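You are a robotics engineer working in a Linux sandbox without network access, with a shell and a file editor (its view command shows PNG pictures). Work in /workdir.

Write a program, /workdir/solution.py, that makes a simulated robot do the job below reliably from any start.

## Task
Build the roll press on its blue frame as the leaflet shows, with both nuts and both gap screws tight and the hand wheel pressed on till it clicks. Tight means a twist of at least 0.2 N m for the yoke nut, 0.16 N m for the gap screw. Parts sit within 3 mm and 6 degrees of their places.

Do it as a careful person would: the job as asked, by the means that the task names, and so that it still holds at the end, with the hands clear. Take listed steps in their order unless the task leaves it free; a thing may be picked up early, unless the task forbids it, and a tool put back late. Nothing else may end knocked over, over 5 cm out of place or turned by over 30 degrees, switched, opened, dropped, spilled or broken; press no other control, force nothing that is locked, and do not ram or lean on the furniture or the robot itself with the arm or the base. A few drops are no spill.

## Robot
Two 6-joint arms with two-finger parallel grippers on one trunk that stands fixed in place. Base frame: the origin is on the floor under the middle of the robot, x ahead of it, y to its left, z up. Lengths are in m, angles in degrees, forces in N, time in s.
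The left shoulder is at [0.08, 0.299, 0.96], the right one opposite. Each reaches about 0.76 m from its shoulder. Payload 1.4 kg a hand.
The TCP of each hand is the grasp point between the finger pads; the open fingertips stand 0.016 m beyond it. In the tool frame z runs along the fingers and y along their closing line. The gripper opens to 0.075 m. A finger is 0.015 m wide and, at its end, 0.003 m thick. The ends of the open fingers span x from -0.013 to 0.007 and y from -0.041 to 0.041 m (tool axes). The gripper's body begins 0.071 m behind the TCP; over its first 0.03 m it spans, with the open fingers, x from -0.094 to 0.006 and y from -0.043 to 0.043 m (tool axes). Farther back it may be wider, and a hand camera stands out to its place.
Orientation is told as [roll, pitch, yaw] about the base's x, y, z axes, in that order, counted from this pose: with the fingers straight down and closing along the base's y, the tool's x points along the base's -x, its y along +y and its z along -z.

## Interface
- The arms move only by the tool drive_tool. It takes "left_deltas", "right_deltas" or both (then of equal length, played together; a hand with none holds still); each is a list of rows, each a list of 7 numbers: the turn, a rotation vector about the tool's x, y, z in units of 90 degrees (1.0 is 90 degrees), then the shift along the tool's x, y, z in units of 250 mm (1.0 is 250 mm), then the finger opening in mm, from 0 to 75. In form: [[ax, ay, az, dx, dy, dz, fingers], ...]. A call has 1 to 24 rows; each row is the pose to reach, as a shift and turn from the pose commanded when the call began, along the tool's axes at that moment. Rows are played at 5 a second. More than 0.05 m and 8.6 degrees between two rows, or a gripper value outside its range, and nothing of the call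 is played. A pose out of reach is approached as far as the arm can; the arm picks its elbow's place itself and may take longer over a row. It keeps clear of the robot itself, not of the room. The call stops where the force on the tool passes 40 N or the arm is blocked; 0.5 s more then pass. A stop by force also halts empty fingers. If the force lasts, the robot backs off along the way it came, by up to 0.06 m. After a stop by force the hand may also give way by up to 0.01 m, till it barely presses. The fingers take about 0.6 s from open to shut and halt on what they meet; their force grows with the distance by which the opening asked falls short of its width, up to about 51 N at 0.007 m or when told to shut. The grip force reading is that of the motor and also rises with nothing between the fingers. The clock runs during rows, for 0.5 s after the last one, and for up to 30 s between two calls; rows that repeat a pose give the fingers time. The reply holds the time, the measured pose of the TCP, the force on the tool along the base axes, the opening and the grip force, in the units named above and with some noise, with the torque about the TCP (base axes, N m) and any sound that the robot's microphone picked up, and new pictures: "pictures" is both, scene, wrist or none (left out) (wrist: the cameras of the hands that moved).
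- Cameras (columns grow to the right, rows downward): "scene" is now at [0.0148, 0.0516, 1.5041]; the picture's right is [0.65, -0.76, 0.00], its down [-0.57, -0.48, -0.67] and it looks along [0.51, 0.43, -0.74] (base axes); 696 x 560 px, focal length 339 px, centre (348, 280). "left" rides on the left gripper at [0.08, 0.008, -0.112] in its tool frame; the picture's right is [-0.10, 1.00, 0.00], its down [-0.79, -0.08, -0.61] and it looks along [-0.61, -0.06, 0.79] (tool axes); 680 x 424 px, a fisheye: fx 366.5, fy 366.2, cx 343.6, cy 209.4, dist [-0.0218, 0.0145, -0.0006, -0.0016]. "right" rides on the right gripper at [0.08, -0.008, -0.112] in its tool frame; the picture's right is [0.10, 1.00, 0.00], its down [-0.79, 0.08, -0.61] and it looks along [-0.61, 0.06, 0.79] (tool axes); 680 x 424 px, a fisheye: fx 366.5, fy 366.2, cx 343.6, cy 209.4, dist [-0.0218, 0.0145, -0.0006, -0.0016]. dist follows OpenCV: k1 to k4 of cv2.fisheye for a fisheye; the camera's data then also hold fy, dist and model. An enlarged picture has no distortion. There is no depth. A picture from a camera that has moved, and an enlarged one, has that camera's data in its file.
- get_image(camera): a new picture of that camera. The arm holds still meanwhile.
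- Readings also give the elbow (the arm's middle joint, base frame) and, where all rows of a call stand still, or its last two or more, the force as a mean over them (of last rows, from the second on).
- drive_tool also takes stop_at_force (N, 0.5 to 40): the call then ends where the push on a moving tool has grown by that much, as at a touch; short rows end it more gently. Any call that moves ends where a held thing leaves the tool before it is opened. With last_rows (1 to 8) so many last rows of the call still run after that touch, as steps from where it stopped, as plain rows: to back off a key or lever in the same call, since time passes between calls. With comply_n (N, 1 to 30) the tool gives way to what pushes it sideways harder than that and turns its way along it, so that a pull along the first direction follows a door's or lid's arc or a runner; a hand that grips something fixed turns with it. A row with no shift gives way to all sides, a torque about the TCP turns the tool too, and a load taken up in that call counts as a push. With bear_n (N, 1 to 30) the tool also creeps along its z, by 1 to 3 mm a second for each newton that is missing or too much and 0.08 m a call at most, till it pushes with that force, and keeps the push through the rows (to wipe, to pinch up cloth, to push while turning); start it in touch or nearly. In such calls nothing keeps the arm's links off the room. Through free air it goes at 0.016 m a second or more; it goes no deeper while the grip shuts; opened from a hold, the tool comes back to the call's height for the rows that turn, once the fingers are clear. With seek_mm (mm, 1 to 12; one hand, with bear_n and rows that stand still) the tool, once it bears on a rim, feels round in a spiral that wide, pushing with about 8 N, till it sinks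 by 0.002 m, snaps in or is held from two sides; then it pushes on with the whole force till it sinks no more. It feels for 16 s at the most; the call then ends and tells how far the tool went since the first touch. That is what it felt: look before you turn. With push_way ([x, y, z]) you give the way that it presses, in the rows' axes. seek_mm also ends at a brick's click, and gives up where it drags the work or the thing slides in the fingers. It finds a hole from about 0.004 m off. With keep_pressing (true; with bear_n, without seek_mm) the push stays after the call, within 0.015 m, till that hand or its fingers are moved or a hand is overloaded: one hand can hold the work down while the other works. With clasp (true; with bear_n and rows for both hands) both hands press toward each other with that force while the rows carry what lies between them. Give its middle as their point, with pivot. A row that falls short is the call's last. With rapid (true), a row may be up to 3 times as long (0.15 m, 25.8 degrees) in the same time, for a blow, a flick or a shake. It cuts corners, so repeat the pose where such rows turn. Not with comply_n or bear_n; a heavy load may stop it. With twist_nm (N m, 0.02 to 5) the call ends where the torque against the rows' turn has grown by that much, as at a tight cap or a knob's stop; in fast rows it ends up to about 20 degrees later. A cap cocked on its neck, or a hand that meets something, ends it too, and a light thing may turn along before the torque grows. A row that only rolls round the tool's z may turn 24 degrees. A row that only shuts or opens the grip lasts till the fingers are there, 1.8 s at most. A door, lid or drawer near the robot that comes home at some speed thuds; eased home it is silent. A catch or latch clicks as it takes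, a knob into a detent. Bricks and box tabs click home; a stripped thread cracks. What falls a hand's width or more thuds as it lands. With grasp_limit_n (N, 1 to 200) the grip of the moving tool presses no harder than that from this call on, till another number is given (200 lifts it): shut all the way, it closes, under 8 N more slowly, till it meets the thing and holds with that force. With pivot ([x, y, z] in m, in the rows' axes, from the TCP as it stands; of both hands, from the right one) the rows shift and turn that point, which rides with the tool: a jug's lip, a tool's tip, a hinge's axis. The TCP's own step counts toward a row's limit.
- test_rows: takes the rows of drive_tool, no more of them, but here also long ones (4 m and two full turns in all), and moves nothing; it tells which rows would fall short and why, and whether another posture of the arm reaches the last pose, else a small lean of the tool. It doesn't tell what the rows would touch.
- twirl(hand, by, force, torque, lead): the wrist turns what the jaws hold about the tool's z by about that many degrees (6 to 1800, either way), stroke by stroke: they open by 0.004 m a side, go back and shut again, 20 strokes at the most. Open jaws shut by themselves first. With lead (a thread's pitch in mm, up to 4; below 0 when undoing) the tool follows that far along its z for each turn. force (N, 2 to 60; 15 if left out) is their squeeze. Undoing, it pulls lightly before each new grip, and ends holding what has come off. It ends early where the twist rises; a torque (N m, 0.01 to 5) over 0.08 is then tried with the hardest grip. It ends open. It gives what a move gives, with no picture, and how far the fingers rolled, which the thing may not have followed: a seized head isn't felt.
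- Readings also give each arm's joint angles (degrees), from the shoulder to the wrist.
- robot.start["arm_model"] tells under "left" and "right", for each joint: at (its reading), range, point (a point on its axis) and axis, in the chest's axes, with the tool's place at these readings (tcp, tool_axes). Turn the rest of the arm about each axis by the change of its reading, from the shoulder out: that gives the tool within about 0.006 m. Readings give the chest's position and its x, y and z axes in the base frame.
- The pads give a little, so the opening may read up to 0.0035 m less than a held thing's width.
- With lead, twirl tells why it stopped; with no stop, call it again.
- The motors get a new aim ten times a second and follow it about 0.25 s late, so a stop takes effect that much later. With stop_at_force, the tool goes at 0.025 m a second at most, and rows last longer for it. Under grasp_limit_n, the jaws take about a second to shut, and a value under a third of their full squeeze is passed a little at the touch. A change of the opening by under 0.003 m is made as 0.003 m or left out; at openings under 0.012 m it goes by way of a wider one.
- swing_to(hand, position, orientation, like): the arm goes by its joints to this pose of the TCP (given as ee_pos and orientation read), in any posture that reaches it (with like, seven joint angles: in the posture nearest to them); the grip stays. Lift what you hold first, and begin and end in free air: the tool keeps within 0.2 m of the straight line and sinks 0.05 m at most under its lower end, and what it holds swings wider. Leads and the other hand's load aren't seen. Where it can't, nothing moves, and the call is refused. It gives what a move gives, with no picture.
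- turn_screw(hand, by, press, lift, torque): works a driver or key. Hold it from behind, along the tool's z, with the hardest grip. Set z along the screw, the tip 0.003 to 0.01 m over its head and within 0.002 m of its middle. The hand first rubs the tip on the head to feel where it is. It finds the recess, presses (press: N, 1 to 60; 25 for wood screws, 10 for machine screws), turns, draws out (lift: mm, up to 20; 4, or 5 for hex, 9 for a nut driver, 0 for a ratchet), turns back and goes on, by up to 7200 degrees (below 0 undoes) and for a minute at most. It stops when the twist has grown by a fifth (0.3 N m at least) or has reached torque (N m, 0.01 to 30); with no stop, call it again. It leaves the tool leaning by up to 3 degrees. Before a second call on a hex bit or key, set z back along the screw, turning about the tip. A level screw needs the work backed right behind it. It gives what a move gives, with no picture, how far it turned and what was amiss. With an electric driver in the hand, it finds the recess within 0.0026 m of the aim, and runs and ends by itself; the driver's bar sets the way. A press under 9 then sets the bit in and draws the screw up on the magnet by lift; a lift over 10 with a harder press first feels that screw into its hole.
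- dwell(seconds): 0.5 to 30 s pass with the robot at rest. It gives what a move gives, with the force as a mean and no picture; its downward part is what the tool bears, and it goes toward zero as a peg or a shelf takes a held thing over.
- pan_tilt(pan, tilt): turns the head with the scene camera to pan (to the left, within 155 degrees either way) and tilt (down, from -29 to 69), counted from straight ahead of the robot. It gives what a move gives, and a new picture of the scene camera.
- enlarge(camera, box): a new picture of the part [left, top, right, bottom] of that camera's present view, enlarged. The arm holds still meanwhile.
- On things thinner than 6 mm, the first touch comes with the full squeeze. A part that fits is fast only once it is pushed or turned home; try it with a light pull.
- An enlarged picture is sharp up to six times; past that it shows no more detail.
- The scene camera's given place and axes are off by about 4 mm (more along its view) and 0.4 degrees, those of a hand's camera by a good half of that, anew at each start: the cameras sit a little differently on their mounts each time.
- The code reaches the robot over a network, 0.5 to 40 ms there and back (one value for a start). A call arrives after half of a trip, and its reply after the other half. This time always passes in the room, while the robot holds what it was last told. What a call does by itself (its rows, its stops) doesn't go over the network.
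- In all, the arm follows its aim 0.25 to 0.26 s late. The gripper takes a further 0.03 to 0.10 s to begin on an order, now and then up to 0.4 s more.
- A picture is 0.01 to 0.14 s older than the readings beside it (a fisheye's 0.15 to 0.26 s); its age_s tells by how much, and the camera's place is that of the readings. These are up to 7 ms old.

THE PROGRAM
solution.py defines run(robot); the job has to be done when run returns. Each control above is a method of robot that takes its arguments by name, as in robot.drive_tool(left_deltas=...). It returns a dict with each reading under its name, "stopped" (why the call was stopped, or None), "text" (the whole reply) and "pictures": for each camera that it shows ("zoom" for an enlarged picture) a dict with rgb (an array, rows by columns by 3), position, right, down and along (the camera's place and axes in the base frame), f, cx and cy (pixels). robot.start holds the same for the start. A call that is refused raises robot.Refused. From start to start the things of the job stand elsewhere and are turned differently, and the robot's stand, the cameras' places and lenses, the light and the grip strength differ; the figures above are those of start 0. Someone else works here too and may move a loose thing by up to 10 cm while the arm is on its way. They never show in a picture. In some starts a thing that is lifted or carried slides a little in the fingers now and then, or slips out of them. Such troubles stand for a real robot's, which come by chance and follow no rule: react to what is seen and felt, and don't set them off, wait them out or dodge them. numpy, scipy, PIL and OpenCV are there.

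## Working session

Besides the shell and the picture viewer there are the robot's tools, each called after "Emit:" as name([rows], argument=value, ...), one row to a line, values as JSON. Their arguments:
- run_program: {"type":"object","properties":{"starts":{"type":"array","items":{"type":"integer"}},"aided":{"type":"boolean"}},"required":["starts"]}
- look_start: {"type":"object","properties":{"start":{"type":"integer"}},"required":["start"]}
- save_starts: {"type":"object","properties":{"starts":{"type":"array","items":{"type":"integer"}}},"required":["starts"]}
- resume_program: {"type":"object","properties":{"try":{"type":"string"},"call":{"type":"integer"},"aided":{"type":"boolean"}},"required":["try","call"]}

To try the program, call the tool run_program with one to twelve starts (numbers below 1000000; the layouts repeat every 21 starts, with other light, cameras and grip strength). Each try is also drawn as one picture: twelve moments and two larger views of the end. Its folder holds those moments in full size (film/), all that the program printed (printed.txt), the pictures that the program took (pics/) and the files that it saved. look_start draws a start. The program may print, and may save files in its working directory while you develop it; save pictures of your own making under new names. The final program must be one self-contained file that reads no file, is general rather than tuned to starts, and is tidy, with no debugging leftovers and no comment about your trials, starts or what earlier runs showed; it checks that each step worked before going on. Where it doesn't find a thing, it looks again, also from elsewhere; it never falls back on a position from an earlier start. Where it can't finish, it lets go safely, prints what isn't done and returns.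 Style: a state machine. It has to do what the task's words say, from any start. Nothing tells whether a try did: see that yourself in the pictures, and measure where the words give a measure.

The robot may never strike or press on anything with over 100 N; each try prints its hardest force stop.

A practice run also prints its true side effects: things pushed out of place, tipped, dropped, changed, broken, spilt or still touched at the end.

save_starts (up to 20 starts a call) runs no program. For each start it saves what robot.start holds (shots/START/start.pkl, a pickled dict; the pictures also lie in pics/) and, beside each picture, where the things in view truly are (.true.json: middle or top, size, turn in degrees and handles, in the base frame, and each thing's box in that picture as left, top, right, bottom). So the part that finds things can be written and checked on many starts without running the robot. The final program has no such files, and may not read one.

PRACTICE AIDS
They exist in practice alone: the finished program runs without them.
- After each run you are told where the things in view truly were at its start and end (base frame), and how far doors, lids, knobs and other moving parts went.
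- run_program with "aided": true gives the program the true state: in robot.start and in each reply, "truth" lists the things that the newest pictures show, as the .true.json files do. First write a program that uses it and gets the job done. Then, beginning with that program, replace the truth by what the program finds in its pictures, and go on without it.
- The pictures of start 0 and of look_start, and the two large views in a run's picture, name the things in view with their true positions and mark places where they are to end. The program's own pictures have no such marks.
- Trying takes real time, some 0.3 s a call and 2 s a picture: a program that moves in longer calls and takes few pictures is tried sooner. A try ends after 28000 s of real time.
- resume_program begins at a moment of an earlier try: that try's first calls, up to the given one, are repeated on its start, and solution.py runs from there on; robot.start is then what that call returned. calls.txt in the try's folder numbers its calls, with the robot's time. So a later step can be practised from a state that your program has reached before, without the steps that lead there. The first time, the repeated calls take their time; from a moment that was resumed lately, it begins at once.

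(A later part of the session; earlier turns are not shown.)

```bash
cd /workdir && sed -n 520,650p src/j_job.py; cat src/f_arm.py
```

```text
        self.bench.press.append((seat.kind.shape, seat.T))
        self.move = self.winding = self.height = None
        self.troubles, self.failed = [], []
        return self.choose

    # ---- turning nuts and screws

    def start_thread(self):
        """The first stroke, made with the grip that brought the part."""
        move = self.move
        arm, seat, route = move.arm, move.seat, [move.arm.angles()] * 2
        for turn in np.arange(5, 101, 5) * DEG:
            T = turned(arm.tool(), seat.T[:3, 3], -turn * EZ)
            q, room = arm.solve(T)
            cramped = room < 8 * DEG or gap(hand_shape(arm.hand, move.grip.wide), T, self.bench.solids()) < 3 * MM
            if room < 0 or turn > FIRST_STROKE and cramped:
                break
            route.append(q)
        note("first stroke", 5 * len(route) - 10)  # DEV
        self.height = self.rise()
        arm.unload()
        arm.follow(paced(arm, route, STROKE_TURN, STROKE_PACE), pushing(3 * seat.way), False)
        arm.grip(move.grip.wide)
        arm.go(shifted(arm.tool(), 25 * MM * EZ))
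        return self.reach_knob

    def sight_knob(self):
        """Measure how far the nut or screw has still to go, from where the line of sight to it meets its axis."""
        arm, seat = self.winding.arm, self.winding.seat
        kind, T = seat.kind, seat.at(self.height)
        self.sight_press(arm, seat, T, 4 * MM)
        view = arm.look(around(T[:3, 3], 0.02, (-0.005, kind.shape.high[2] + 0.005)), 70)
        fit = search_pose(kind.shape, T, spread((0.7, 0.7, 2), (0.3, 0.3, 10)), view, self.blockers(arm), 3 * MM, kind.spins)
        knob = apply(fit.T, kind.shape.high * EZ)
        sight = knob - view.T[:3, 3]
        if fit.share > 0.3:
            self.height = max(0.0, seat.rise(shifted(fit.T, sight * ((T[:3, 3] - knob)[:2] @ sight[:2]) / (sight[:2] @ sight[:2]))))
        note("knob", round(fit.share, 2), pose_step(seat.T, fit.T) / UNITS, self.height / MM)  # DEV

    def reach_knob(self):
        seat = self.seats[0]
        w = self.winding = self.winding or best_winding(self.arms, seat, self.bench.solids())
        note("winding", w.arm.hand, w.grip.T[:3, 2], w.grip.pad / MM, w.low / DEG, w.high / DEG)  # DEV
        w.arm.opening = w.grip.wide
        self.bench.press.append((seat.kind.shape, seat.at(self.height)))
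        try:
            self.travel(w.arm, w.tool(w.high, self.height + 25 * MM))
        finally:
            self.bench.press.pop()
        self.sight_knob()
        w.arm.go(w.tool(w.high, self.height))
        return self.wind

    def twist(self):
        """The torque with which the hand turns the part."""
        arm = self.winding.arm
        return (arm.torque + np.cross((arm.tool() - self.winding.seat.T)[:3, 3], arm.force))[2]

    def close_in(self, bearing, within):
        """Bring the open fingers round the middle of the knob."""
        w = self.winding
        T = w.tool(bearing, self.height)
        w.arm.anchor()
        if w.arm.settle(T, apply(T, w.grip.pad), tolerance(within, within, 4 * DEG, EZ), 6) > 2:
            raise Trouble(f"the fingers do not get round the {w.seat.name}")

    def stroke(self):
        """Forth with a light grip, which slides once the part is down, and back with open fingers.
        Tells whether the part held against it."""
        w = self.winding
        arm, light = w.arm, w.grip.width - 4.5 * MM
        self.close_in(w.high, 2.5 * MM)
        arm.follow(w.arc(w.low, self.height), free=False, opening=light)
        empty, firm = arm.width < light + 1.2 * MM, arm.stopped or self.twist() > FREE_TWIST
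        note("stroke", (inv(w.tool(w.low, self.height)) @ arm.tool())[:3, 3] / MM, arm.force, round(self.twist(), 2), arm.width / MM)  # DEV
        if arm.stopped or empty:
            arm.grip(w.grip.wide)
            arm.anchor()
            if self.height > NEARLY_DOWN or not firm:
                raise Trouble(f"the fingers lose the {w.seat.name}")
        self.height = max(0.0, self.height - PITCH * (w.high - w.low) / (2 * np.pi))
        arm.follow(w.arc(w.high, self.height), opening=w.grip.wide)
        return firm

    def wind(self):
        """Some strokes, then a look at how far the part has come."""
        w, before = self.winding, self.height
        strokes = int(np.clip((before + 1 * MM) / PITCH * 2 * np.pi / (w.high - w.low), 2, 6))
        firm = any(self.stroke() and self.height < NEARLY_DOWN for _ in range(strokes))
        self.sight_knob()
        stalled = before - self.height < 0.2 * MM
        if self.height < NEARLY_DOWN and (firm or stalled):
            return self.tighten
        if stalled:
            raise Trouble(f"the {w.seat.name} does not go down")
        if before - self.height > 1 * MM:
            self.troubles = self.troubles[:-1]
        return self.wind

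    def tighten(self):
        """Small steps with the hardest grip, until it slides or the twist is well past the one asked for."""
        w = self.winding
        arm, seat = w.arm, w.seat
        bearing = min(w.high, (w.low + w.high) / 2 + 20 * DEG)
        arm.follow(w.arc(bearing, self.height))
        self.close_in(bearing, 1.5 * MM)
        arm.grip(0)
        route = np.array([arm.solve(turned(arm.tool(), seat.T[:3, 3], -turn * DEG * EZ))[0] for turn in np.arange(0, 36, 2)])
        twists = [0.0, 0.0]
        for aim in arm.leading(route)[2]:
            arm.send([aim] * 2)
            twists.append(self.twist() - DRAG)
            if arm.stopped or min(twists[-2:]) > 2 * TIGHT[seat.kind] or len(twists) > 7 and max(twists) < FREE_TWIST:
                break
        note("twists", np.array(twists))  # DEV
        arm.send([arm.resting(arm.angles())] * 2)
        arm.grip(w.grip.wide)
        self.sight_knob()
        arm.go(shifted(arm.tool(), 25 * MM * EZ))
        if sorted(twists)[-2] < TIGHT[seat.kind] + 0.03:
            raise Trouble(f"the {seat.name} is not tight")
        if self.height > NEARLY_DOWN:
            raise Trouble(f"the {seat.name} binds before it is down")
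        return self.complete


def run(robot):
    if develop(robot):  # DEV
        return  # DEV
    job = Job(robot)
    job.run(job.begin)
# ---------------------------------------------------------------- moving an arm

class Trouble(Exception):
    """A step did not work."""


FRICTION = np.array([0.42, 0.34, 0.1, 0.85, 0.88, 0.9]) * DEG  # how far each joint trails its aim, unloaded
FRICTION_RISE = np.array([0.12, 0.117, 0.155, 0.33, 0.33, 0.33]) * DEG  # and how much farther for each N m
MASSES = [(1, (0, 0, 0.13), 1.47), (2, (0.12, 0, 0.054), 0.98), (3, (0.055, 0, 0), 0.47), (4, (0.03, 0, 0), 0.4),
          (5, (0.09, 0, -0.005), 0.75)]  # link, place on it, kg
STIFFNESS = np.array([80.0, 80, 80, 10, 10, 10])  # of the motors, N m per radian
RIGIDITY = np.array([1500.0, 1500, 1500, 400, 200, 200])  # of the links, whose bending no reading shows
PLAY = 0.21 * DEG  # half of the first joint's backlash, which no reading shows either
SCATTER = np.array([0.2, 0.25, 0.2, 0.2, 0.15, 0.15]) * DEG  # of a joint's smallest moves
STRAIGHTEST = FOREARM_BEND + 15 * DEG
USUAL = np.array([0, 27, 94, 61, 90, 0]) * DEG
JOINT = np.eye(6)

# What the pictures teach about an arm: where its base stands, the errors of its joint readings, the error
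# of its camera's mount, a rest that changes with the posture, and where the first joint lies in its backlash.
BASE, OFFSETS, LENS, LOCAL, SLACK = slice(0, 3), slice(3, 9), slice(9, 15), slice(15, 21), 21
DOUBTS = np.r_[[8 * MM] * 3, np.array([1.5, 1.5, 1.5, 4, 3, 3]) * DEG, [2.5 * MM] * 3, [0.3 * DEG] * 3,
               [1.2 * MM] * 3, [0.2 * DEG] * 3, 0.15 * DEG]


class Load:
    """A part in a hand: its width between the fingers, and its pose as the hand camera sees it."""

    def __init__(self, kind, width, seen):
        self.kind, self.width, self.seen = kind, width, seen


class Arm:
    """One arm in the press frame's coordinates. It aims past each joint's friction, and learns its own errors."""

    def __init__(self, robot, hand):
        self.robot, self.hand, self.base = robot, hand, np.eye(4)
        self.lens = View(robot.start["pictures"][hand])
        self.mount = inv(read_pose(robot.start, hand)) @ self.lens.told
        self.state, self.doubt = np.zeros(len(DOUBTS)), np.diag(DOUBTS ** 2)
        self.q, self.sag = read_joints(robot.start, hand), np.zeros(6)
        self.aim, self.aim_known = forward(hand, self.q), False
        self.opening, self.load, self.weight, self.centre = 75 * MM, None, 0.0, np.zeros(3)
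        self.trims = np.zeros((2, 6))  # what the friction differs by, for rising and for falling angles
        self.heard, self.trail = "", []  # the sounds so far, and the joint angles that it has lately passed through
        self.note(robot.start)

    # ---- where it is

    def stand(self, base):
        """Set where the robot stands. The readings are made to fit best in the usual posture, whatever the joints' errors."""
        self.base = base
        mix = np.eye(len(DOUBTS))
        mix[BASE, OFFSETS] = -self.slopes(USUAL)[:3]
        self.doubt = mix @ np.diag(DOUBTS ** 2) @ mix.T

    def angles(self, state=None):
        return self.q + self.sag + (self.state if state is None else state)[SLACK] * JOINT[0]

    def tool(self, q=None, state=None):
        q, x = self.angles(state) if q is None else q, self.state if state is None else state
        return shifted(step_pose(self.base @ forward(self.hand, q + x[OFFSETS]), x[LOCAL]), x[BASE])

    def eye(self, state=None):
        """The camera's pose in tool axes."""
        return step_pose(self.mount, (self.state if state is None else state)[LENS])

    def camera(self, state=None):
        return self.tool(state=state) @ self.eye(state)

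    def solve(self, T):
        """The joint angles for a tool pose or for many, and how far they keep from their limits (below 0: out of reach)."""
        x = self.state
        q, span = inverse(self.hand, inv(self.base) @ step_pose(shifted(T, -x[BASE]), -x[LOCAL]))
        q = q - x[OFFSETS]
        room = np.minimum(q - JOINT_RANGE[:, 0], JOINT_RANGE[:, 1] - q).min(-1)
        return q, np.min([room, q[..., 2] - STRAIGHTEST, 100 * (UPPER_ARM + FOREARM - 1 * MM - span)], 0)

    def slopes(self, q, point=None):
        """How a point of the tool and the tool's axes move with the joints, in the frame's axes."""
        J = np.kron(np.eye(2), self.base[:3, :3]) @ jacobian(self.hand, q + self.state[OFFSETS])
        if point is not None:
            J[:3] -= skew(point - self.tool(q)[:3, 3]) @ J[3:]
        return J

    def effort(self, q, push=0.0):
        """The joints' torques for the load in the hand and for a push (force and torque) of the tool."""
        lift = self.weight * EZ
        return self.slopes(q).T @ (np.r_[lift, np.cross(self.tool(q)[:3, :3] @ self.centre, lift)] + push)

    def friction(self, q, push=0.0):
        frames, axes = links(self.hand, q + self.state[OFFSETS])
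        torques = self.effort(q, push)
        for link, place, mass in MASSES:
            for j in range(link + 1):
                torques[j] += np.cross(apply(frames[link], place) - frames[j][:3, 3], 9.81 * mass * EZ) @ axes[j]
        return FRICTION + FRICTION_RISE * np.abs(torques) + (self.trims[0] - self.trims[1]) / 2

    def note(self, reply, way=()):
        """Take in a reply; `way` lists the first joint's angles on the way there."""
        q = read_joints(reply, self.hand)
        turns = np.diff([self.q[0], *way, q[0]])
        keep = np.ones(len(DOUBTS))
        keep[LOCAL] = np.exp(-norm(q - self.q))
        self.state = self.state * keep
        for turn in turns:
            slack = self.state[SLACK]
            self.state[SLACK] = np.clip(slack - turn, min(slack, -PLAY), max(slack, PLAY))
        if np.abs(turns[-3:]).max() > 1.5 * DEG:
            self.state[SLACK] *= 0.3
        keep[SLACK] = np.exp(-(np.abs(turns).sum() / (0.8 * DEG)) ** 2)
        self.doubt = self.doubt * np.outer(keep, keep) + np.diag((1 - keep ** 2) * DOUBTS ** 2)
        self.q, self.sag, self.width = q, -self.effort(q) / RIGIDITY, reply[self.hand + "_grip_width"]
        self.force = self.base[:3, :3] @ reply.get(self.hand + "_mean force", reply[self.hand + "_ft_force"])
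        self.torque = self.base[:3, :3] @ reply[self.hand + "_ft_torque"]
        self.stopped, self.moving = reply.get("stopped"), True
        self.trail = self.trail[-200:] + [q]
        self.heard += str(reply.get("heard", ""))
        if self.stopped:
            self.aim, self.aim_known = forward(self.hand, q), False
        if self.load and (self.width < 3 * MM or "left the tool" in str(self.stopped)):
            self.unload()
            raise Trouble("a part slipped out of the fingers")
        if self.load and self.width < self.load.width - 6 * MM:
            self.load.width = self.width
            raise Trouble("a part turned in the fingers")

    # ---- what it holds

    def take(self, kind, hold):
        """The fingers have shut on a part, with the tool at `hold` in the part's axes."""
        self.load = Load(kind, self.width, inv(hold @ self.eye()))
        self.weight, self.centre = kind.weight, apply(inv(hold), kind.centre)

    def unload(self):
        self.load, self.weight = None, 0.0

    def hold(self):
        return inv(self.eye() @ self.load.seen)

    def held(self):
        return self.camera() @ self.load.seen

    # ---- moving

    def swing(self, q):
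        """Go by the robot's own path."""
        T = forward(self.hand, q)
        reply = self.robot.swing_to(hand=self.hand, position=T[:3, 3].tolist(), orientation=told_orientation(T))
        self.aim, self.aim_known = T, True
        self.note(reply)

    def anchor(self):
        """After a stop the motors' aim is not known: set it anew."""
        if not self.aim_known:
            self.swing(self.resting(self.angles()))

    def wait(self):
        before = self.tool()
        self.note(self.robot.dwell(seconds=0.5))
        self.moving = norm((self.tool() - before)[:3, 3]) > 1.5 * MM
        trace("wait", self, drift=pose_step(before, self.tool()))  # DEV

    def send(self, aims, way=(), opening=None, **options):
        """Play aims for the motors, one a row; rows are added where they lie too far apart. The fingers move first."""
        last, rows = self.aim, [] if opening is None else [self.aim]
        self.opening = self.opening if opening is None else opening
        for q in aims:
            step = pose_step(last, forward(self.hand, q))
            n = int(max(np.linalg.norm(step.reshape(2, 3), axis=1) / (48 * MM, 8.4 * DEG))) + 1
            rows += [step_pose(last, step * (i + 1) / n) for i in range(n)]
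            last = rows[-1]
        for chunk in np.array_split(range(len(rows)), (len(rows) + 23) // 24):
            steps = [pose_step(self.aim, rows[i]) for i in chunk]
            deltas = [np.r_[step[3:] / (90 * DEG), step[:3] / 0.25, self.opening / MM].tolist() for step in steps]
            self.aim = rows[chunk[-1]]
            self.note(self.robot.drive_tool(**{self.hand + "_deltas": deltas}, **options), way)
            way = ()
            if self.stopped:
                break

    def resting(self, q):
        """The aim under which the joints stay at these angles. Friction bears part of a heavy load."""
        effort = self.effort(q)
        borne = 0.5 * ramp(self.weight, 4, 6) * np.sign(effort) * self.friction(q) * (0, 1, 1, 1, 0, 0)
        return self.aiming(q, 0) - borne

    def aiming(self, q, way, push=0.0):
        """The aim under which the joints, each moving its way, come to these angles."""
        return q + self.effort(q) / RIGIDITY + self.effort(q, push) / STIFFNESS + self.trims.mean(0) + way * self.friction(q, push)

    def leading(self, route, push=0.0):
        """For the steps of a route: which way each joint goes, the motors' angles, and the aims that bring them there."""
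        steps = np.diff(route, axis=0)
        ways = np.sign(steps) * (np.abs(steps) > 0.01 * DEG) * (np.ptp(route, axis=0) > 0.04 * DEG)
        for before, way in zip(ways, ways[1:]):
            way[way == 0] = before[way == 0]
        motors = route[1:] + np.where(ways[:, :1] == 0, -self.state[SLACK], ways[:, :1] * PLAY) * JOINT[0]
        return ways, motors, [self.aiming(q, way, push) for q, way in zip(motors, ways)]

    def follow(self, route, push=0.0, free=True, **options):
        """Lead the joints through these angles and leave them free of strain. A free move refines the trims."""
        route = np.vstack([self.angles(), route])
        ways, motors, aims = self.leading(route, push)
        if len(aims) > 1:
            aims = [aims[0] - route[1] + route[0], *aims, aims[-1]]
        trail = self.trail
        self.send([*aims, aims[-1], self.resting(motors[-1])], motors[:-1, 0], **options)
        if not self.stopped:
            self.trail = trail + list(route[1:-1]) + [self.q]
        if free and not self.stopped and np.abs(self.angles() - route[-1]).max() > 2 * DEG:
            self.wait()
        trace("follow", self, route=route, ways=ways, push=push, trims=self.trims.copy())  # DEV
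        if free and not self.stopped:
            stuck = np.abs(self.angles() - route[0]) < 0.04 * DEG
            short = np.clip(motors[-1] - self.q - self.sag, -0.5 * DEG, 0.5 * DEG)
            change = (0.5 * short + 0.05 * DEG * stuck * ways[-1]) * (1 if len(ways) == 1 else 0.5)
            self.trims = np.clip(self.trims + change * np.array([ways[-1] > 0, ways[-1] < 0]), -1.2 * DEG, 1.2 * DEG)

    def line(self, T, stride=12 * MM):
        """The joint angles along the straight way to a pose."""
        start = self.tool()
        step = pose_step(start, T)
        n = int(max(norm(step[:3]) / stride, norm(step[3:]) / (4 * DEG))) + 1
        return [self.solve(step_pose(start, step * (i + 1) / n))[0] for i in range(n)]

    def go(self, T, stride=12 * MM, **options):
        self.follow(self.line(T, stride), **options)

    def miss(self, T, point):
        """The shift of a point that rides with the tool (given at the goal), and the turn, that are left to do."""
        D = T @ inv(self.tool())
        return np.r_[point - apply(inv(D), point), rotvec(D[:3, :3])]

    def settle(self, T, point, weights, tries=8):
        """Creep up on a pose until the weighted miss is under 1, and tell the miss that is left.
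        Each move scatters, so few joints take part."""
        for moves in range(tries + 1):
            error = weights @ self.miss(T, point)
            if norm(error) < 1 or moves == tries:
                trace("settled", self, miss=self.miss(T, point), size=norm(error), tries=moves)  # DEV
                return norm(error)
            q = self.angles()
            J, stretched = weights @ self.slopes(q, point), 0.7 * DEG * ramp(-q[2], -55 * DEG, -30 * DEG) * JOINT[2]
            choices = []
            for code in range(1, 64):
                part = (code >> np.arange(6)) % 2 > 0
                step = np.zeros(6)
                step[part] = np.linalg.lstsq(J[:, part], error, rcond=None)[0]
                scatter = (J[:, part] * (SCATTER + stretched + 0.1 * np.abs(step))[part]) ** 2
                choices.append((norm(error - J @ step) ** 2 + 0.15 * scatter.sum(), code, step))
            self.follow([q + min(choices)[2]])

    def grip(self, opening, **options):
        self.opening = float(np.clip(opening, 0, 75 * MM))
        row = [0.0] * 6 + [self.opening / MM]
        self.note(self.robot.drive_tool(**{self.hand + "_deltas": [row] * 2}, **options))
        trace("grip", self)  # DEV

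    # ---- looking

    def picture(self, points, least):
        extent = self.lens.extent
        uv = np.zeros((1, 2)) if points is None else np.clip(self.lens.at(self.camera()).project(points), 0, extent)
        if points is None or np.ptp(uv[:, 0]) > 0.9 * extent[0]:
            return View(self.robot.get_image(camera=self.hand)["pictures"][self.hand], self.camera())
        half = np.clip(np.ptp(uv, axis=0).max(), least, extent[1] - 4) / 2
        middle = np.clip((uv.min(0) + uv.max(0)) / 2, half, extent - half)
        box = np.r_[middle - half, middle + half].astype(int).tolist()
        return View(self.robot.enlarge(camera=self.hand, box=box)["pictures"]["zoom"], self.camera())

    def look(self, points=None, least=110):
        """A picture of the hand camera at rest: all of it, or enlarged to the part that holds the points."""
        for _ in range(3):
            if self.moving:
                self.wait()
        return self.picture(points, least)

    def locate(self, view, shape, T, doubt, blockers, search, least, guesses=()):
        """Fit a thing that stands near the pose T; a good fit also improves the arm's calibration.
        The thing's own doubt grows where it is found unlikely far from T."""
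        def apparent(state):
            return view.T @ inv(self.camera(state)) @ T

        def slopes(state):
            at = apparent(state)
            return np.array([pose_step(at, apparent(state + 1e-6 * e)) for e in np.eye(len(state))]).T * 1e6

        H = slopes(self.state)
        prior = np.linalg.inv(H @ self.doubt @ H.T + doubt)
        fit = search_pose(shape, T, prior, view, blockers, search, guesses)
        if fit.share < least:
            return fit
        step = pose_step(T, fit.T)
        noise = doubt * max(1, step @ prior @ step / 15) ** 2 + np.linalg.inv(fit.info - prior + spread(100, 100)) + np.linalg.inv(spread(0.15, 0.03))
        state = self.state
        for _ in range(3):
            H = slopes(state)
            surprise = np.linalg.solve(H @ self.doubt @ H.T + noise, pose_step(apparent(state), fit.T) + H @ (state - self.state))
            state = self.state + self.doubt @ H.T @ surprise
        trace("locate", self, share=fit.share, step=pose_step(T, fit.T), chi=surprise @ (H @ self.doubt @ H.T + noise) @ surprise)  # DEV
        self.doubt = self.doubt - self.doubt @ H.T @ np.linalg.solve(H @ self.doubt @ H.T + noise, H @ self.doubt)
        self.state = state
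        fit.T = self.camera() @ inv(view.T) @ fit.T
        view.T = self.camera()
        return fit
```

```bash
cd /workdir && cat src/g_find.py; cat src/e_parts.py
```

```text
# ---------------------------------------------------------------- finding things on the bench

class Look:
    """How a kind of part is recognised: the colour, place and size of its most striking patch, the steps in which
    its turn on the bench is tried, and the merit from which a fit counts."""

    def __init__(self, colour, patch, size, step, sure=0.5):
        self.colour, self.patch, self.size, self.step, self.sure = colour, np.array(patch) * MM, size * MM, step * DEG, sure


class Part:
    """A loose part, on the bench or on a stand."""

    def __init__(self, kind, T, stand=None, merit=1.0):
        self.kind, self.T, self.stand, self.merit = kind, T, stand, merit

    def middle(self):
        return apply(self.T, self.kind.shape.middle)

    def certain(self):
        return self.merit > 1.35 * LOOKS[self.kind].sure

    def solids(self):
        return [(self.kind.shape, self.T)] + [(self.stand, footing(self.T))] * bool(self.stand)

    def overlaps(self, other):
        return norm(self.middle() - other.middle()) < 15 * MM or min(gap(*solid, other.solids()) for solid in self.solids()) < -3 * MM


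GEAR = Look("black", (0, 85, 0), 22, 3, 0.38)
LOOKS = {HALF: Look("bronze", (0, 0, 9), 30, 15), DOUBLE: Look("bronze", (0, 0, 17), 30, 15), NUT: Look("bronze", (0, 0, 11), 30, 15),
         YOKE: Look("yellow", (0, 62, 6), 44, 5), SCREW: Look("red", (0, 0, 46), 28, 10), TABLE: Look("white", (0, 0, 27), 44, 10),
         WHEEL: Look("black", (0, 10, 0), 40, 10), LOWER_ROLL: GEAR, UPPER_ROLL: GEAR}
BENCH_AREA = np.array([[-0.27, -0.55], [0.28, 0.48]])  # where parts are sought, in the frame's axes
BENCH_HEIGHT = 0.74  # of a usual workbench; the fit of the frame tells the true one


def scale_at(view, point):
    """Pixels per metre at a point."""
    return view.f[0] / norm(point - view.T[:3, 3])


def hidden(view, point, blockers):
    return any(shape.hides(apply(inv(T), view.T[:3, 3]), apply(inv(T), [point]), grow)[0] for shape, T, grow in blockers)


def footing(T):
    """The level pose on the bench under T, turned as its y axis is."""
    return pose((T[0, 3], T[1, 3], 0), rot(np.arctan2(-T[0, 1], T[1, 1]) * EZ))


def patches(view, colour, size, height):
    """The places on the bench where a patch of this colour and size stands out in the picture, each after its merit."""
    cell = 2 * MM
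    axes = [np.arange(BENCH_AREA[0, i], BENCH_AREA[1, i], cell) for i in range(2)]
    ground = np.stack(np.broadcast_arrays(axes[0][:, None], axes[1], height), -1)
    uv = view.project(ground)
    seen = view.inside(uv, 5)
    image = sample(view.smooth(1.5), uv)
    plain = likeness(image, "grey")
    if (seen & (plain > 0.5)).sum() < 200:
        return []
    light = np.log(image.mean(-1) + 15)
    light -= np.median(light[seen & (plain > 0.5)])
    mask = {"white": plain * ramp(light, 0.12, 0.3), "black": plain * ramp(light, -0.45, -0.85)}.get(colour, likeness(image, colour))

    def blurred(values, width):
        return cv2.GaussianBlur(values.astype(np.float32), (0, 0), width / cell)

    inner = blurred(mask, 0.3 * size)
    around = [np.roll(inner, np.rint(0.8 * size / cell * p).astype(int), (0, 1)) for p in polygon(12, 1)]
    merit = inner - np.max([np.minimum(a, b) for a, b in zip(around[:6], around[6:])], 0)
    bench = blurred(plain * (np.abs(light + 0.08) < 0.28), 0.03)
    peaks = (inner == cv2.dilate(inner, np.ones((7, 7)))) & (merit > 0.2) & (bench > 0.22) & seen
    return list(zip(merit[peaks] - 0.5 * np.abs(uv[peaks] / view.extent - 0.5).max(1), ground[peaks]))


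def spill(view, shape, T, colour):
    """How much of the shape's colour lies right beside its silhouette."""
    outlines = [cv2.convexHull(view.project(apply(T, c)).astype(np.float32))[:, 0] for c in shape.corners]
    width = max(2, int(1.5 * MM * scale_at(view, T[:3, 3])))
    low = np.clip(np.vstack(outlines).min(0).astype(int) - 4 * width, 0, view.extent - 2)
    high = np.clip(np.vstack(outlines).max(0).astype(int) + 4 * width, low + 1, view.extent)
    mask = np.zeros((high - low)[::-1], np.uint8)
    for outline in outlines:
        cv2.fillConvexPoly(mask, np.rint(outline - low).astype(np.int32), 1)
    away = cv2.distanceTransform(1 - mask, cv2.DIST_L2, 3)
    beside = view.smooth(0.7)[low[1]:high[1], low[0]:high[0]][(away > width) & (away <= 3 * width)]
    return float(likeness(beside, colour).mean()) if len(beside) else 0.0


def grooved(view, T, height):
    """Whether a face of a bearing shows the lights and shades of a groove."""
    face = np.stack(np.broadcast_arrays(np.linspace(-11, 11, 23), np.array([[-6], [0], [6]]), height), -1) * MM
    light = sample(view.smooth(0.7), view.project(apply(T, face))).mean((0, 2)) + 15
    return light.max() > 1.3 * light.min()


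def rough_poses(view, kind, rest, patch, blockers):
    """The two poses of a lying part that suit a patch best, each with its merit."""
    look, scale = LOOKS[kind], scale_at(view, patch)
    spot = apply(rest.T, look.patch)
    centre = view.on_level(view.project(patch), spot[2])
    tries = []
    for yaw in np.arange(0, rest.period - 1e-6, look.step):
        T = pose(centre, rot(yaw * EZ)) @ pose(-spot) @ rest.T
        shift, merit = best_slide(view, [(kind.shape, T)], blockers, 0.4 * look.size * scale, 1.3 * MM * scale)
        tries.append((merit, shifted(T, view.on_level(view.project(centre) + shift, centre[2]) - centre)))
    return sorted(tries, key=lambda t: -t[0])[:2]


def fitted_part(view, kind, rest, T, blockers):
    """The part that lies near T, with the merit of its fit."""
    blockers = blockers + [(rest.stand, footing(T), 0)] * bool(rest.stand)
    prior, reach = np.linalg.inv(kind.doubt(T, 5, 10, 1)), max(5, 3 * MM * scale_at(view, T[:3, 3]))
    fit = max((fit_pose(kind.shape, T @ spin, prior, [view], blockers, reach) for spin in [np.eye(4)] + kind.spins), key=lambda f: f.merit)
    merit = fit.merit - 0.05 * (not rest.usual)
    if LOOKS[kind].colour in ("bronze", "red"):
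        merit -= 1.5 * spill(view, kind.shape, fit.T, LOOKS[kind].colour)
    if rest.stand:
        merit -= 0.2 * ramp(spill(view, kind.shape, fit.T, "green"), 0.06, 0.01)
    return Part(kind, kind.levelled(T, fit.T), rest.stand, merit)


def identify(view, kinds, patch, blockers):
    """The part of one of these kinds that lies at a patch; None if the picture shows none surely."""
    blockers = [b for b in blockers if norm((b[1][:3, 3] - patch)[:2]) < b[0].size + 0.2]
    parts, least = [], 0.25
    for usual in (True, False):
        if not any(part.certain() for part in parts):
            tries = [(merit, kind, rest, T) for kind in kinds for rest in kind.rests if rest.usual == usual
                     for merit, T in rough_poses(view, kind, rest, patch, blockers)]
            least = max([least] + [0.75 * t[0] for t in tries])
            parts += [fitted_part(view, *t[1:], blockers) for t in tries if t[0] > least]
    part = max(parts, key=lambda p: p.merit, default=None)
    note("   tried", [(p.kind.name[:4], p.T[2, :3].round(1).tolist(), round(p.merit, 2)) for p in sorted(parts, key=lambda p: -p.merit)[:4]]) if VERBOSE else None  # DEV
    if part is None or part.merit < LOOKS[part.kind].sure:
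        return None
    if part.kind is HALF and abs(part.T[2, 2]) > 0.9:
        upright = part.T[2, 2] > 0
        if grooved(view, part.T, HALF_HIGH * upright) != upright:
            part.T = part.T @ turned(np.eye(4), HALF.shape.middle, np.pi * EY)
    if part.kind is YOKE and part.T[0, 0] < 0:
        part.T = part.T @ pose(R=rot(np.pi * EZ))
    return part


def long_end(view, T, blockers):
    """How well the picture shows the upper roll's long end on the roll at T; None if that end is not in view."""
    tip = apply(T, (0, -SHAFT_END * MM, 0))
    if hidden(view, tip, blockers) or not view.inside(view.project(tip), 8):
        return None
    return fit_pose(SHAFT, T, spread(1, 0.3), [view], blockers, 2 * MM * scale_at(view, tip)).share


def measure_roll(roll, close_up, blockers):
    """Refit a roll in a picture of its own, and tell how well that shows a long end."""
    view = close_up(around(roll.T[:3, 3], 0.12, (-0.02, 0.02)))
    if view is None:
        return 0.25
    roll.T = fitted_part(view, roll.kind, roll.kind.rests[roll.stand is None], roll.T, blockers).T
    end = long_end(view, roll.T, blockers)
    return 0.25 if end is None else end


def detect(views, wanted, blockers):
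    """The parts in the pictures, the likeliest first; `wanted` lists a kind for each that is sought.
    Every roll counts as the lower one."""
    found = []
    for colour, size in sorted({(LOOKS[k].colour, LOOKS[k].size) for k in wanted}, key=lambda g: (g[0], g[1])):
        sought = [k for k in wanted if (LOOKS[k].colour, LOOKS[k].size) == (colour, size)]
        rivals = [k for k in KINDS if LOOKS[k] in [LOOKS[other] for other in sought] and k is not UPPER_ROLL]
        height = apply(rivals[0].rests[0].T, LOOKS[rivals[0]].patch)[2]
        seeds = [(merit, patch, view) for view in views for merit, patch in patches(view, colour, size, height)]
        tried = []
        for _, patch, view in sorted(seeds, key=lambda seed: -seed[0]):
            if sum(part.certain() and part.kind in rivals for part in found) >= len(sought):
                break
            known = blockers + [(shape, T, 2 * MM) for part in found if part.certain() for shape, T in part.solids()]
            if sum(norm(patch - p) < 0.3 * size for p in tried) < 2 and not hidden(view, patch, known):
                tried.append(patch)
                part = identify(view, rivals, patch, blockers)
                if part and not any(other.merit > part.merit and part.overlaps(other) for other in found):
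                    found = [other for other in found if not part.overlaps(other)] + [part]
    return sorted(found, key=lambda part: -part.merit)


def enlarged(robot, wide, points):
    """The part of the scene camera's picture that holds the points, posed as `wide` is; None if they are outside."""
    uv = wide.project(points)
    low, high = np.maximum(uv.min(0), 0), np.minimum(uv.max(0), wide.extent)
    if (high - low).min() < 30:
        return None
    view = View(robot.enlarge(camera="scene", box=np.r_[low, high].astype(int).tolist())["pictures"]["zoom"])
    return view.at(wide.T @ inv(wide.told) @ view.told)


def around(point, radius, heights=(0, 0.06)):
    """The corners of a box about a point."""
    radius = np.broadcast_to(radius, 2)
    return np.array([point + (i * radius[0], j * radius[1], z) for i in (-1, 1) for j in (-1, 1) for z in heights])


def find_frame(robot, wide):
    """The blue frame's pose in the robot's base frame, with its front toward the robot; None if it is not in view."""
    mask = cv2.morphologyEx((likeness(wide.smooth(0.7), "blue") > 0.5).astype(np.uint8), cv2.MORPH_CLOSE, np.ones((3, 3)))
    _, _, stats, centres = cv2.connectedComponentsWithStats(mask)
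    for blob in 1 + np.argsort(-stats[1:, cv2.CC_STAT_AREA]):
        spot = wide.on_level(centres[blob], BENCH_HEIGHT + 0.025) - 0.025 * EZ
        if norm(spot[:2]) > 1.1 or stats[blob, cv2.CC_STAT_AREA] / scale_at(wide, spot) ** 2 < 0.008:
            continue
        view = enlarged(robot, wide, around(spot, 0.14, (0, 0.1)))
        if view is None:
            continue
        scale, tries = scale_at(view, spot), []
        for yaw in np.arctan2(spot[1], spot[0]) + np.arange(-88, 90, 4) * DEG:
            T = pose(spot, rot(yaw * EZ))
            shift, merit = best_slide(view, [(FRAME, T)], [], 0.04 * scale, 2.5 * MM * scale)
            tries.append((merit, shifted(T, view.on_level(view.project(spot) + shift, spot[2]) - spot)))
        T = max(tries, key=lambda t: t[0])[1]
        fit = fit_pose(FRAME, T, spread(25, (0.4, 0.4, 4)), [view], [], 8 * MM * scale)
        if fit.share > 0.5:
            return fit.T
    return None
# ---------------------------------------------------------------- kinds of parts

class Rest:
    """A way in which a part lies: its pose over the origin, the turn after which it looks the same again, its stand,
    and whether parts are laid out so."""

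    def __init__(self, T, period, stand, usual):
        self.T, self.period, self.stand, self.usual = T, period, stand, usual


class Grip:
    """The tool's pose in a part's axes, with a spot of the finger pads (x, z) on a point of the part."""

    def __init__(self, point, bearing, tilt, width, cost=0.0, pad=(0, 8), play=6):
        self.pad, self.width, self.cost = np.array([pad[0], 0, pad[1]]) * MM, width * MM, cost
        self.T = pose(np.array(point) * MM, tool_axes(tilt * DEG, bearing * DEG)) @ pose(-self.pad)
        self.wide, self.loose = min(width + 14, 75) * MM, (width + play) * MM


class Kind:
    """A kind of part. A half turn about each of `flips`, or any turn about `axle`, leaves it as it is; its rim has
    so many `lobes`. It can lie with any of `ups` pointing up, or so high on a stand. A fit is sure from the share `sure`."""

    def __init__(self, name, shape, weight, grips, ups, sure, flips=(), axle=None, lobes=1, stand=None, centre=None):
        self.name, self.shape, self.weight, self.grips, self.sure = name, shape, weight, grips, sure
        self.axle, self.centre = axle, shape.middle if centre is None else centre
        self.spin = np.zeros(6) if axle is None else np.r_[0, 0, 0, axle]
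        self.turns = [np.eye(4)] + [turned(np.eye(4), shape.middle, np.pi * axis) for axis in flips]
        if axle is not None:
            self.turns = [pose(R=rot(a * DEG * axle)) for a in range(0, 360, 6)]
        spins = [pose(R=rot(a * 120 * DEG / lobes * axle)) for a in (-1, 1) if lobes > 1]
        slides = [pose(a * MM * axle) @ spin for a in (-3, 3) for spin in [np.eye(4)] + spins if lobes == TEETH]
        self.spins, self.guesses = spins, spins + slides
        self.holds = np.array([[turn @ grip.T for turn in self.turns] for grip in grips])
        self.rests = [self.lying(unit(up), stand is None and abs(up[2]) == 1) for up in ups]
        if stand is not None:
            self.rests.insert(0, Rest(pose(stand[1] * MM * EZ), self.lying(EZ, True).period, stand[0], True))

    def lying(self, up, usual):
        R = rot(np.arccos(up[2]) * unit(np.cross(up, EZ) + 1e-9 * EY))
        T = pose(R=R) @ pose(-self.shape.middle)
        same = sum(up @ turn[:3, :3] @ up > 0.9999 for turn in self.turns)
        return Rest(shifted(T, -lowest(self.shape, T) * EZ), 2 * np.pi / same, None, usual)

    def own_turn(self, R):
        """The turn nearest to R that leaves the part as it is."""
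        if self.axle is None:
            return max(self.turns, key=lambda turn: np.trace(turn[:3, :3].T @ R))
        u = np.roll(self.axle, 1)
        v = np.cross(self.axle, u)
        return pose(R=rot(self.axle * np.arctan2(v @ R @ u - u @ R @ v, u @ R @ u + v @ R @ v)))

    def freedoms(self, T):
        """The steps that the part can make as it lies, as columns: two shifts, a turn on the bench, and its spin."""
        up, none = T[2, :3], np.zeros(3)
        return np.array([np.r_[T[0, :3], none], np.r_[T[1, :3], none], np.r_[np.cross(self.shape.middle, up), up], self.spin]).T

    def doubt(self, T, shift_mm, turn_deg, height_mm=0.2):
        """The covariance of the pose of a part that lies about at T."""
        F = self.freedoms(T) * (shift_mm * MM, shift_mm * MM, turn_deg * DEG, 8 * DEG)
        return F @ F.T + np.linalg.inv(spread(height_mm, 0.2 + 0.3 * height_mm))

    def levelled(self, T, fitted):
        """The pose nearest to `fitted` in which the part lies as it does at T."""
        for _ in range(2):
            F = self.freedoms(T)
            units = np.r_[1, 1, 1, [self.shape.size] * 3]
            x, y, turn, spin = np.linalg.lstsq(F * units[:, None], pose_step(T, fitted) * units, rcond=1e-4)[0]
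            T = shifted(turned(T, apply(T, self.shape.middle), turn * EZ), (x, y, 0)) @ pose(R=rot(spin * F[3:, 3]))
        return T


def pinches(bearing, width, middle, spots, step=5, **options):
    """Grips from all round the closing line on the spots (x, y, z, cost), each from its own side of the part's middle."""
    return [Grip(spot[:3], bearing, tilt, width, spot[3], **options) for spot in spots for tilt in range(-180, 180, step)
            if np.subtract(spot[:3], middle) @ tool_axes(tilt * DEG, bearing * DEG)[:, 2] < 3]


def bearing_grips(high, faces):
    """On the side faces near a face that is given as (height, way into the part); or on the ends of a flange."""
    spots = [(0, 5, 0)] + [(i * x, depth, cost) for x, depth, cost in ((6, 4.5, 0.2), (11, 3.5, 0.6), (9, 0, 1)) for i in (-1, 1)]
    sides = [(x, 0, z + way * depth, cost) for z, way in faces for x, depth, cost in spots]
    flanges = [(0, y, z + way * 5, MAKESHIFT) for z, way in faces for y in (-9, 9)]
    return pinches(0, 25, (0, 0, high / 2), sides) + pinches(90, 39.4, (0, 0, high / 2), flanges)


def roll_kind(name, long_end, weight, centre):
    grips = [Grip((0, 8, 0), bearing, tilt, 32.8, abs(tilt) / 60, (-3, 4)) for bearing in (-90, 90) for tilt in range(-10, 41, 10)]
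    return Kind(name, roll_shape(long_end), weight, grips, [(0, -0.015, 1)], 0.35, (), EY, TEETH, (RACK, 31), centre * MM * EY)


def yoke_grips():
    tilts = range(-20, 71, 5)
    bar = [Grip((0, y, 12), bearing, tilt, 24.2, abs(y) / 15) for y in (0, -18, 18) for bearing in (-90, 90) for tilt in tilts]
    return bar + [Grip((x, y, 12), bearing, tilt, 24, 1.5) for x in (-26, 26) for y in (-66, 66) for bearing in (0, 180) for tilt in tilts]


def table_grips():
    """On the rails, the tray's ends or the foot. The grips on a far corner of the rails reach down behind the yoke."""
    rails = [(0, 0, 32, 0)] + [(i * x, 0, z, cost) for x, z, cost in ((9, 33, 0.3), (16, 35, 1)) for i in (-1, 1)]
    corner = [Grip((20.9, 0, 36.8), 0, tilt, 54, 1.5, (2.3, 11), 3.2) for tilt in range(36, 56)]
    ends = pinches(90, 41.8, (0, 0, 20), [(0, y, 32, 1.5) for y in (0, -18, 18)])
    foot = [g for bearing, width in ((0, 40), (90, 20)) for g in pinches(bearing, width, (0, 0, 20), [(0, 0, 6, MAKESHIFT)])]
    return pinches(0, 54, (0, 0, 20), rails) + corner + ends + foot


MAKESHIFT = 2.0  # a grip that costs this much serves only to lay a part down differently
HALF = Kind("half bearing", bearing_shape(HALF_HIGH, False), 1.0, bearing_grips(HALF_HIGH, [(HALF_HIGH, -1), (0, 1)]),
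            [EZ, -EZ, EX, EY], 0.55, [EZ])
DOUBLE = Kind("double bearing", bearing_shape(DOUBLE_HIGH, True), 2.0, bearing_grips(DOUBLE_HIGH, [(DOUBLE_HIGH, -1)]),
              [EZ, EX, EY], 0.55, [EX, EY, EZ])
LOWER_ROLL, UPPER_ROLL = roll_kind("lower roll", False, 6.7, 9), roll_kind("upper roll", True, 6.9, 6)
YOKE = Kind("yoke", add_yoke(Shape(1.8), 0).done(), 5.3, yoke_grips(), [EZ], 0.5)
NUT = Kind("yoke nut", nut_shape(), 0.5, pinches(0, 23.2, (0, 0, 10.5), [(0, 0, 13.5, 0), (0, 0, 8, 0.5)], pad=(1, 10)),
           [EZ, -EZ, EX], 0.42, (), EZ)
SCREW = Kind("gap screw", screw_shape(), 0.5, pinches(0, 30.2, (0, 0, 44), [(0, 0, 46, 0), (0, 0, 40, 1)]),
             [(1, 0, 0.3), EX, -EZ], 0.42, (), EZ, 12, (SCREW_BLOCK, 4))
TABLE = Kind("feed table", table_shape(), 0.5, table_grips(), [EZ, -EZ, (1, 0, 0.392), (0, 1, 0.252)], 0.4, [EZ])
WHEEL = Kind("hand wheel", wheel_shape(), 0.5, pinches(90, 60.8, (0, 10, 0), [(0, 7, 0, 0), (0, 16, 0, 1)], 10, pad=(-3, 4)),
             [EY, -EY, EZ, (0, -1, 0.98)], 0.45, (), EY, 14, (CRADLE, 36))
KINDS = [HALF, DOUBLE, LOWER_ROLL, UPPER_ROLL, YOKE, NUT, SCREW, TABLE, WHEEL]
ROLLS, THREADED = (LOWER_ROLL, UPPER_ROLL), (NUT, SCREW)
```

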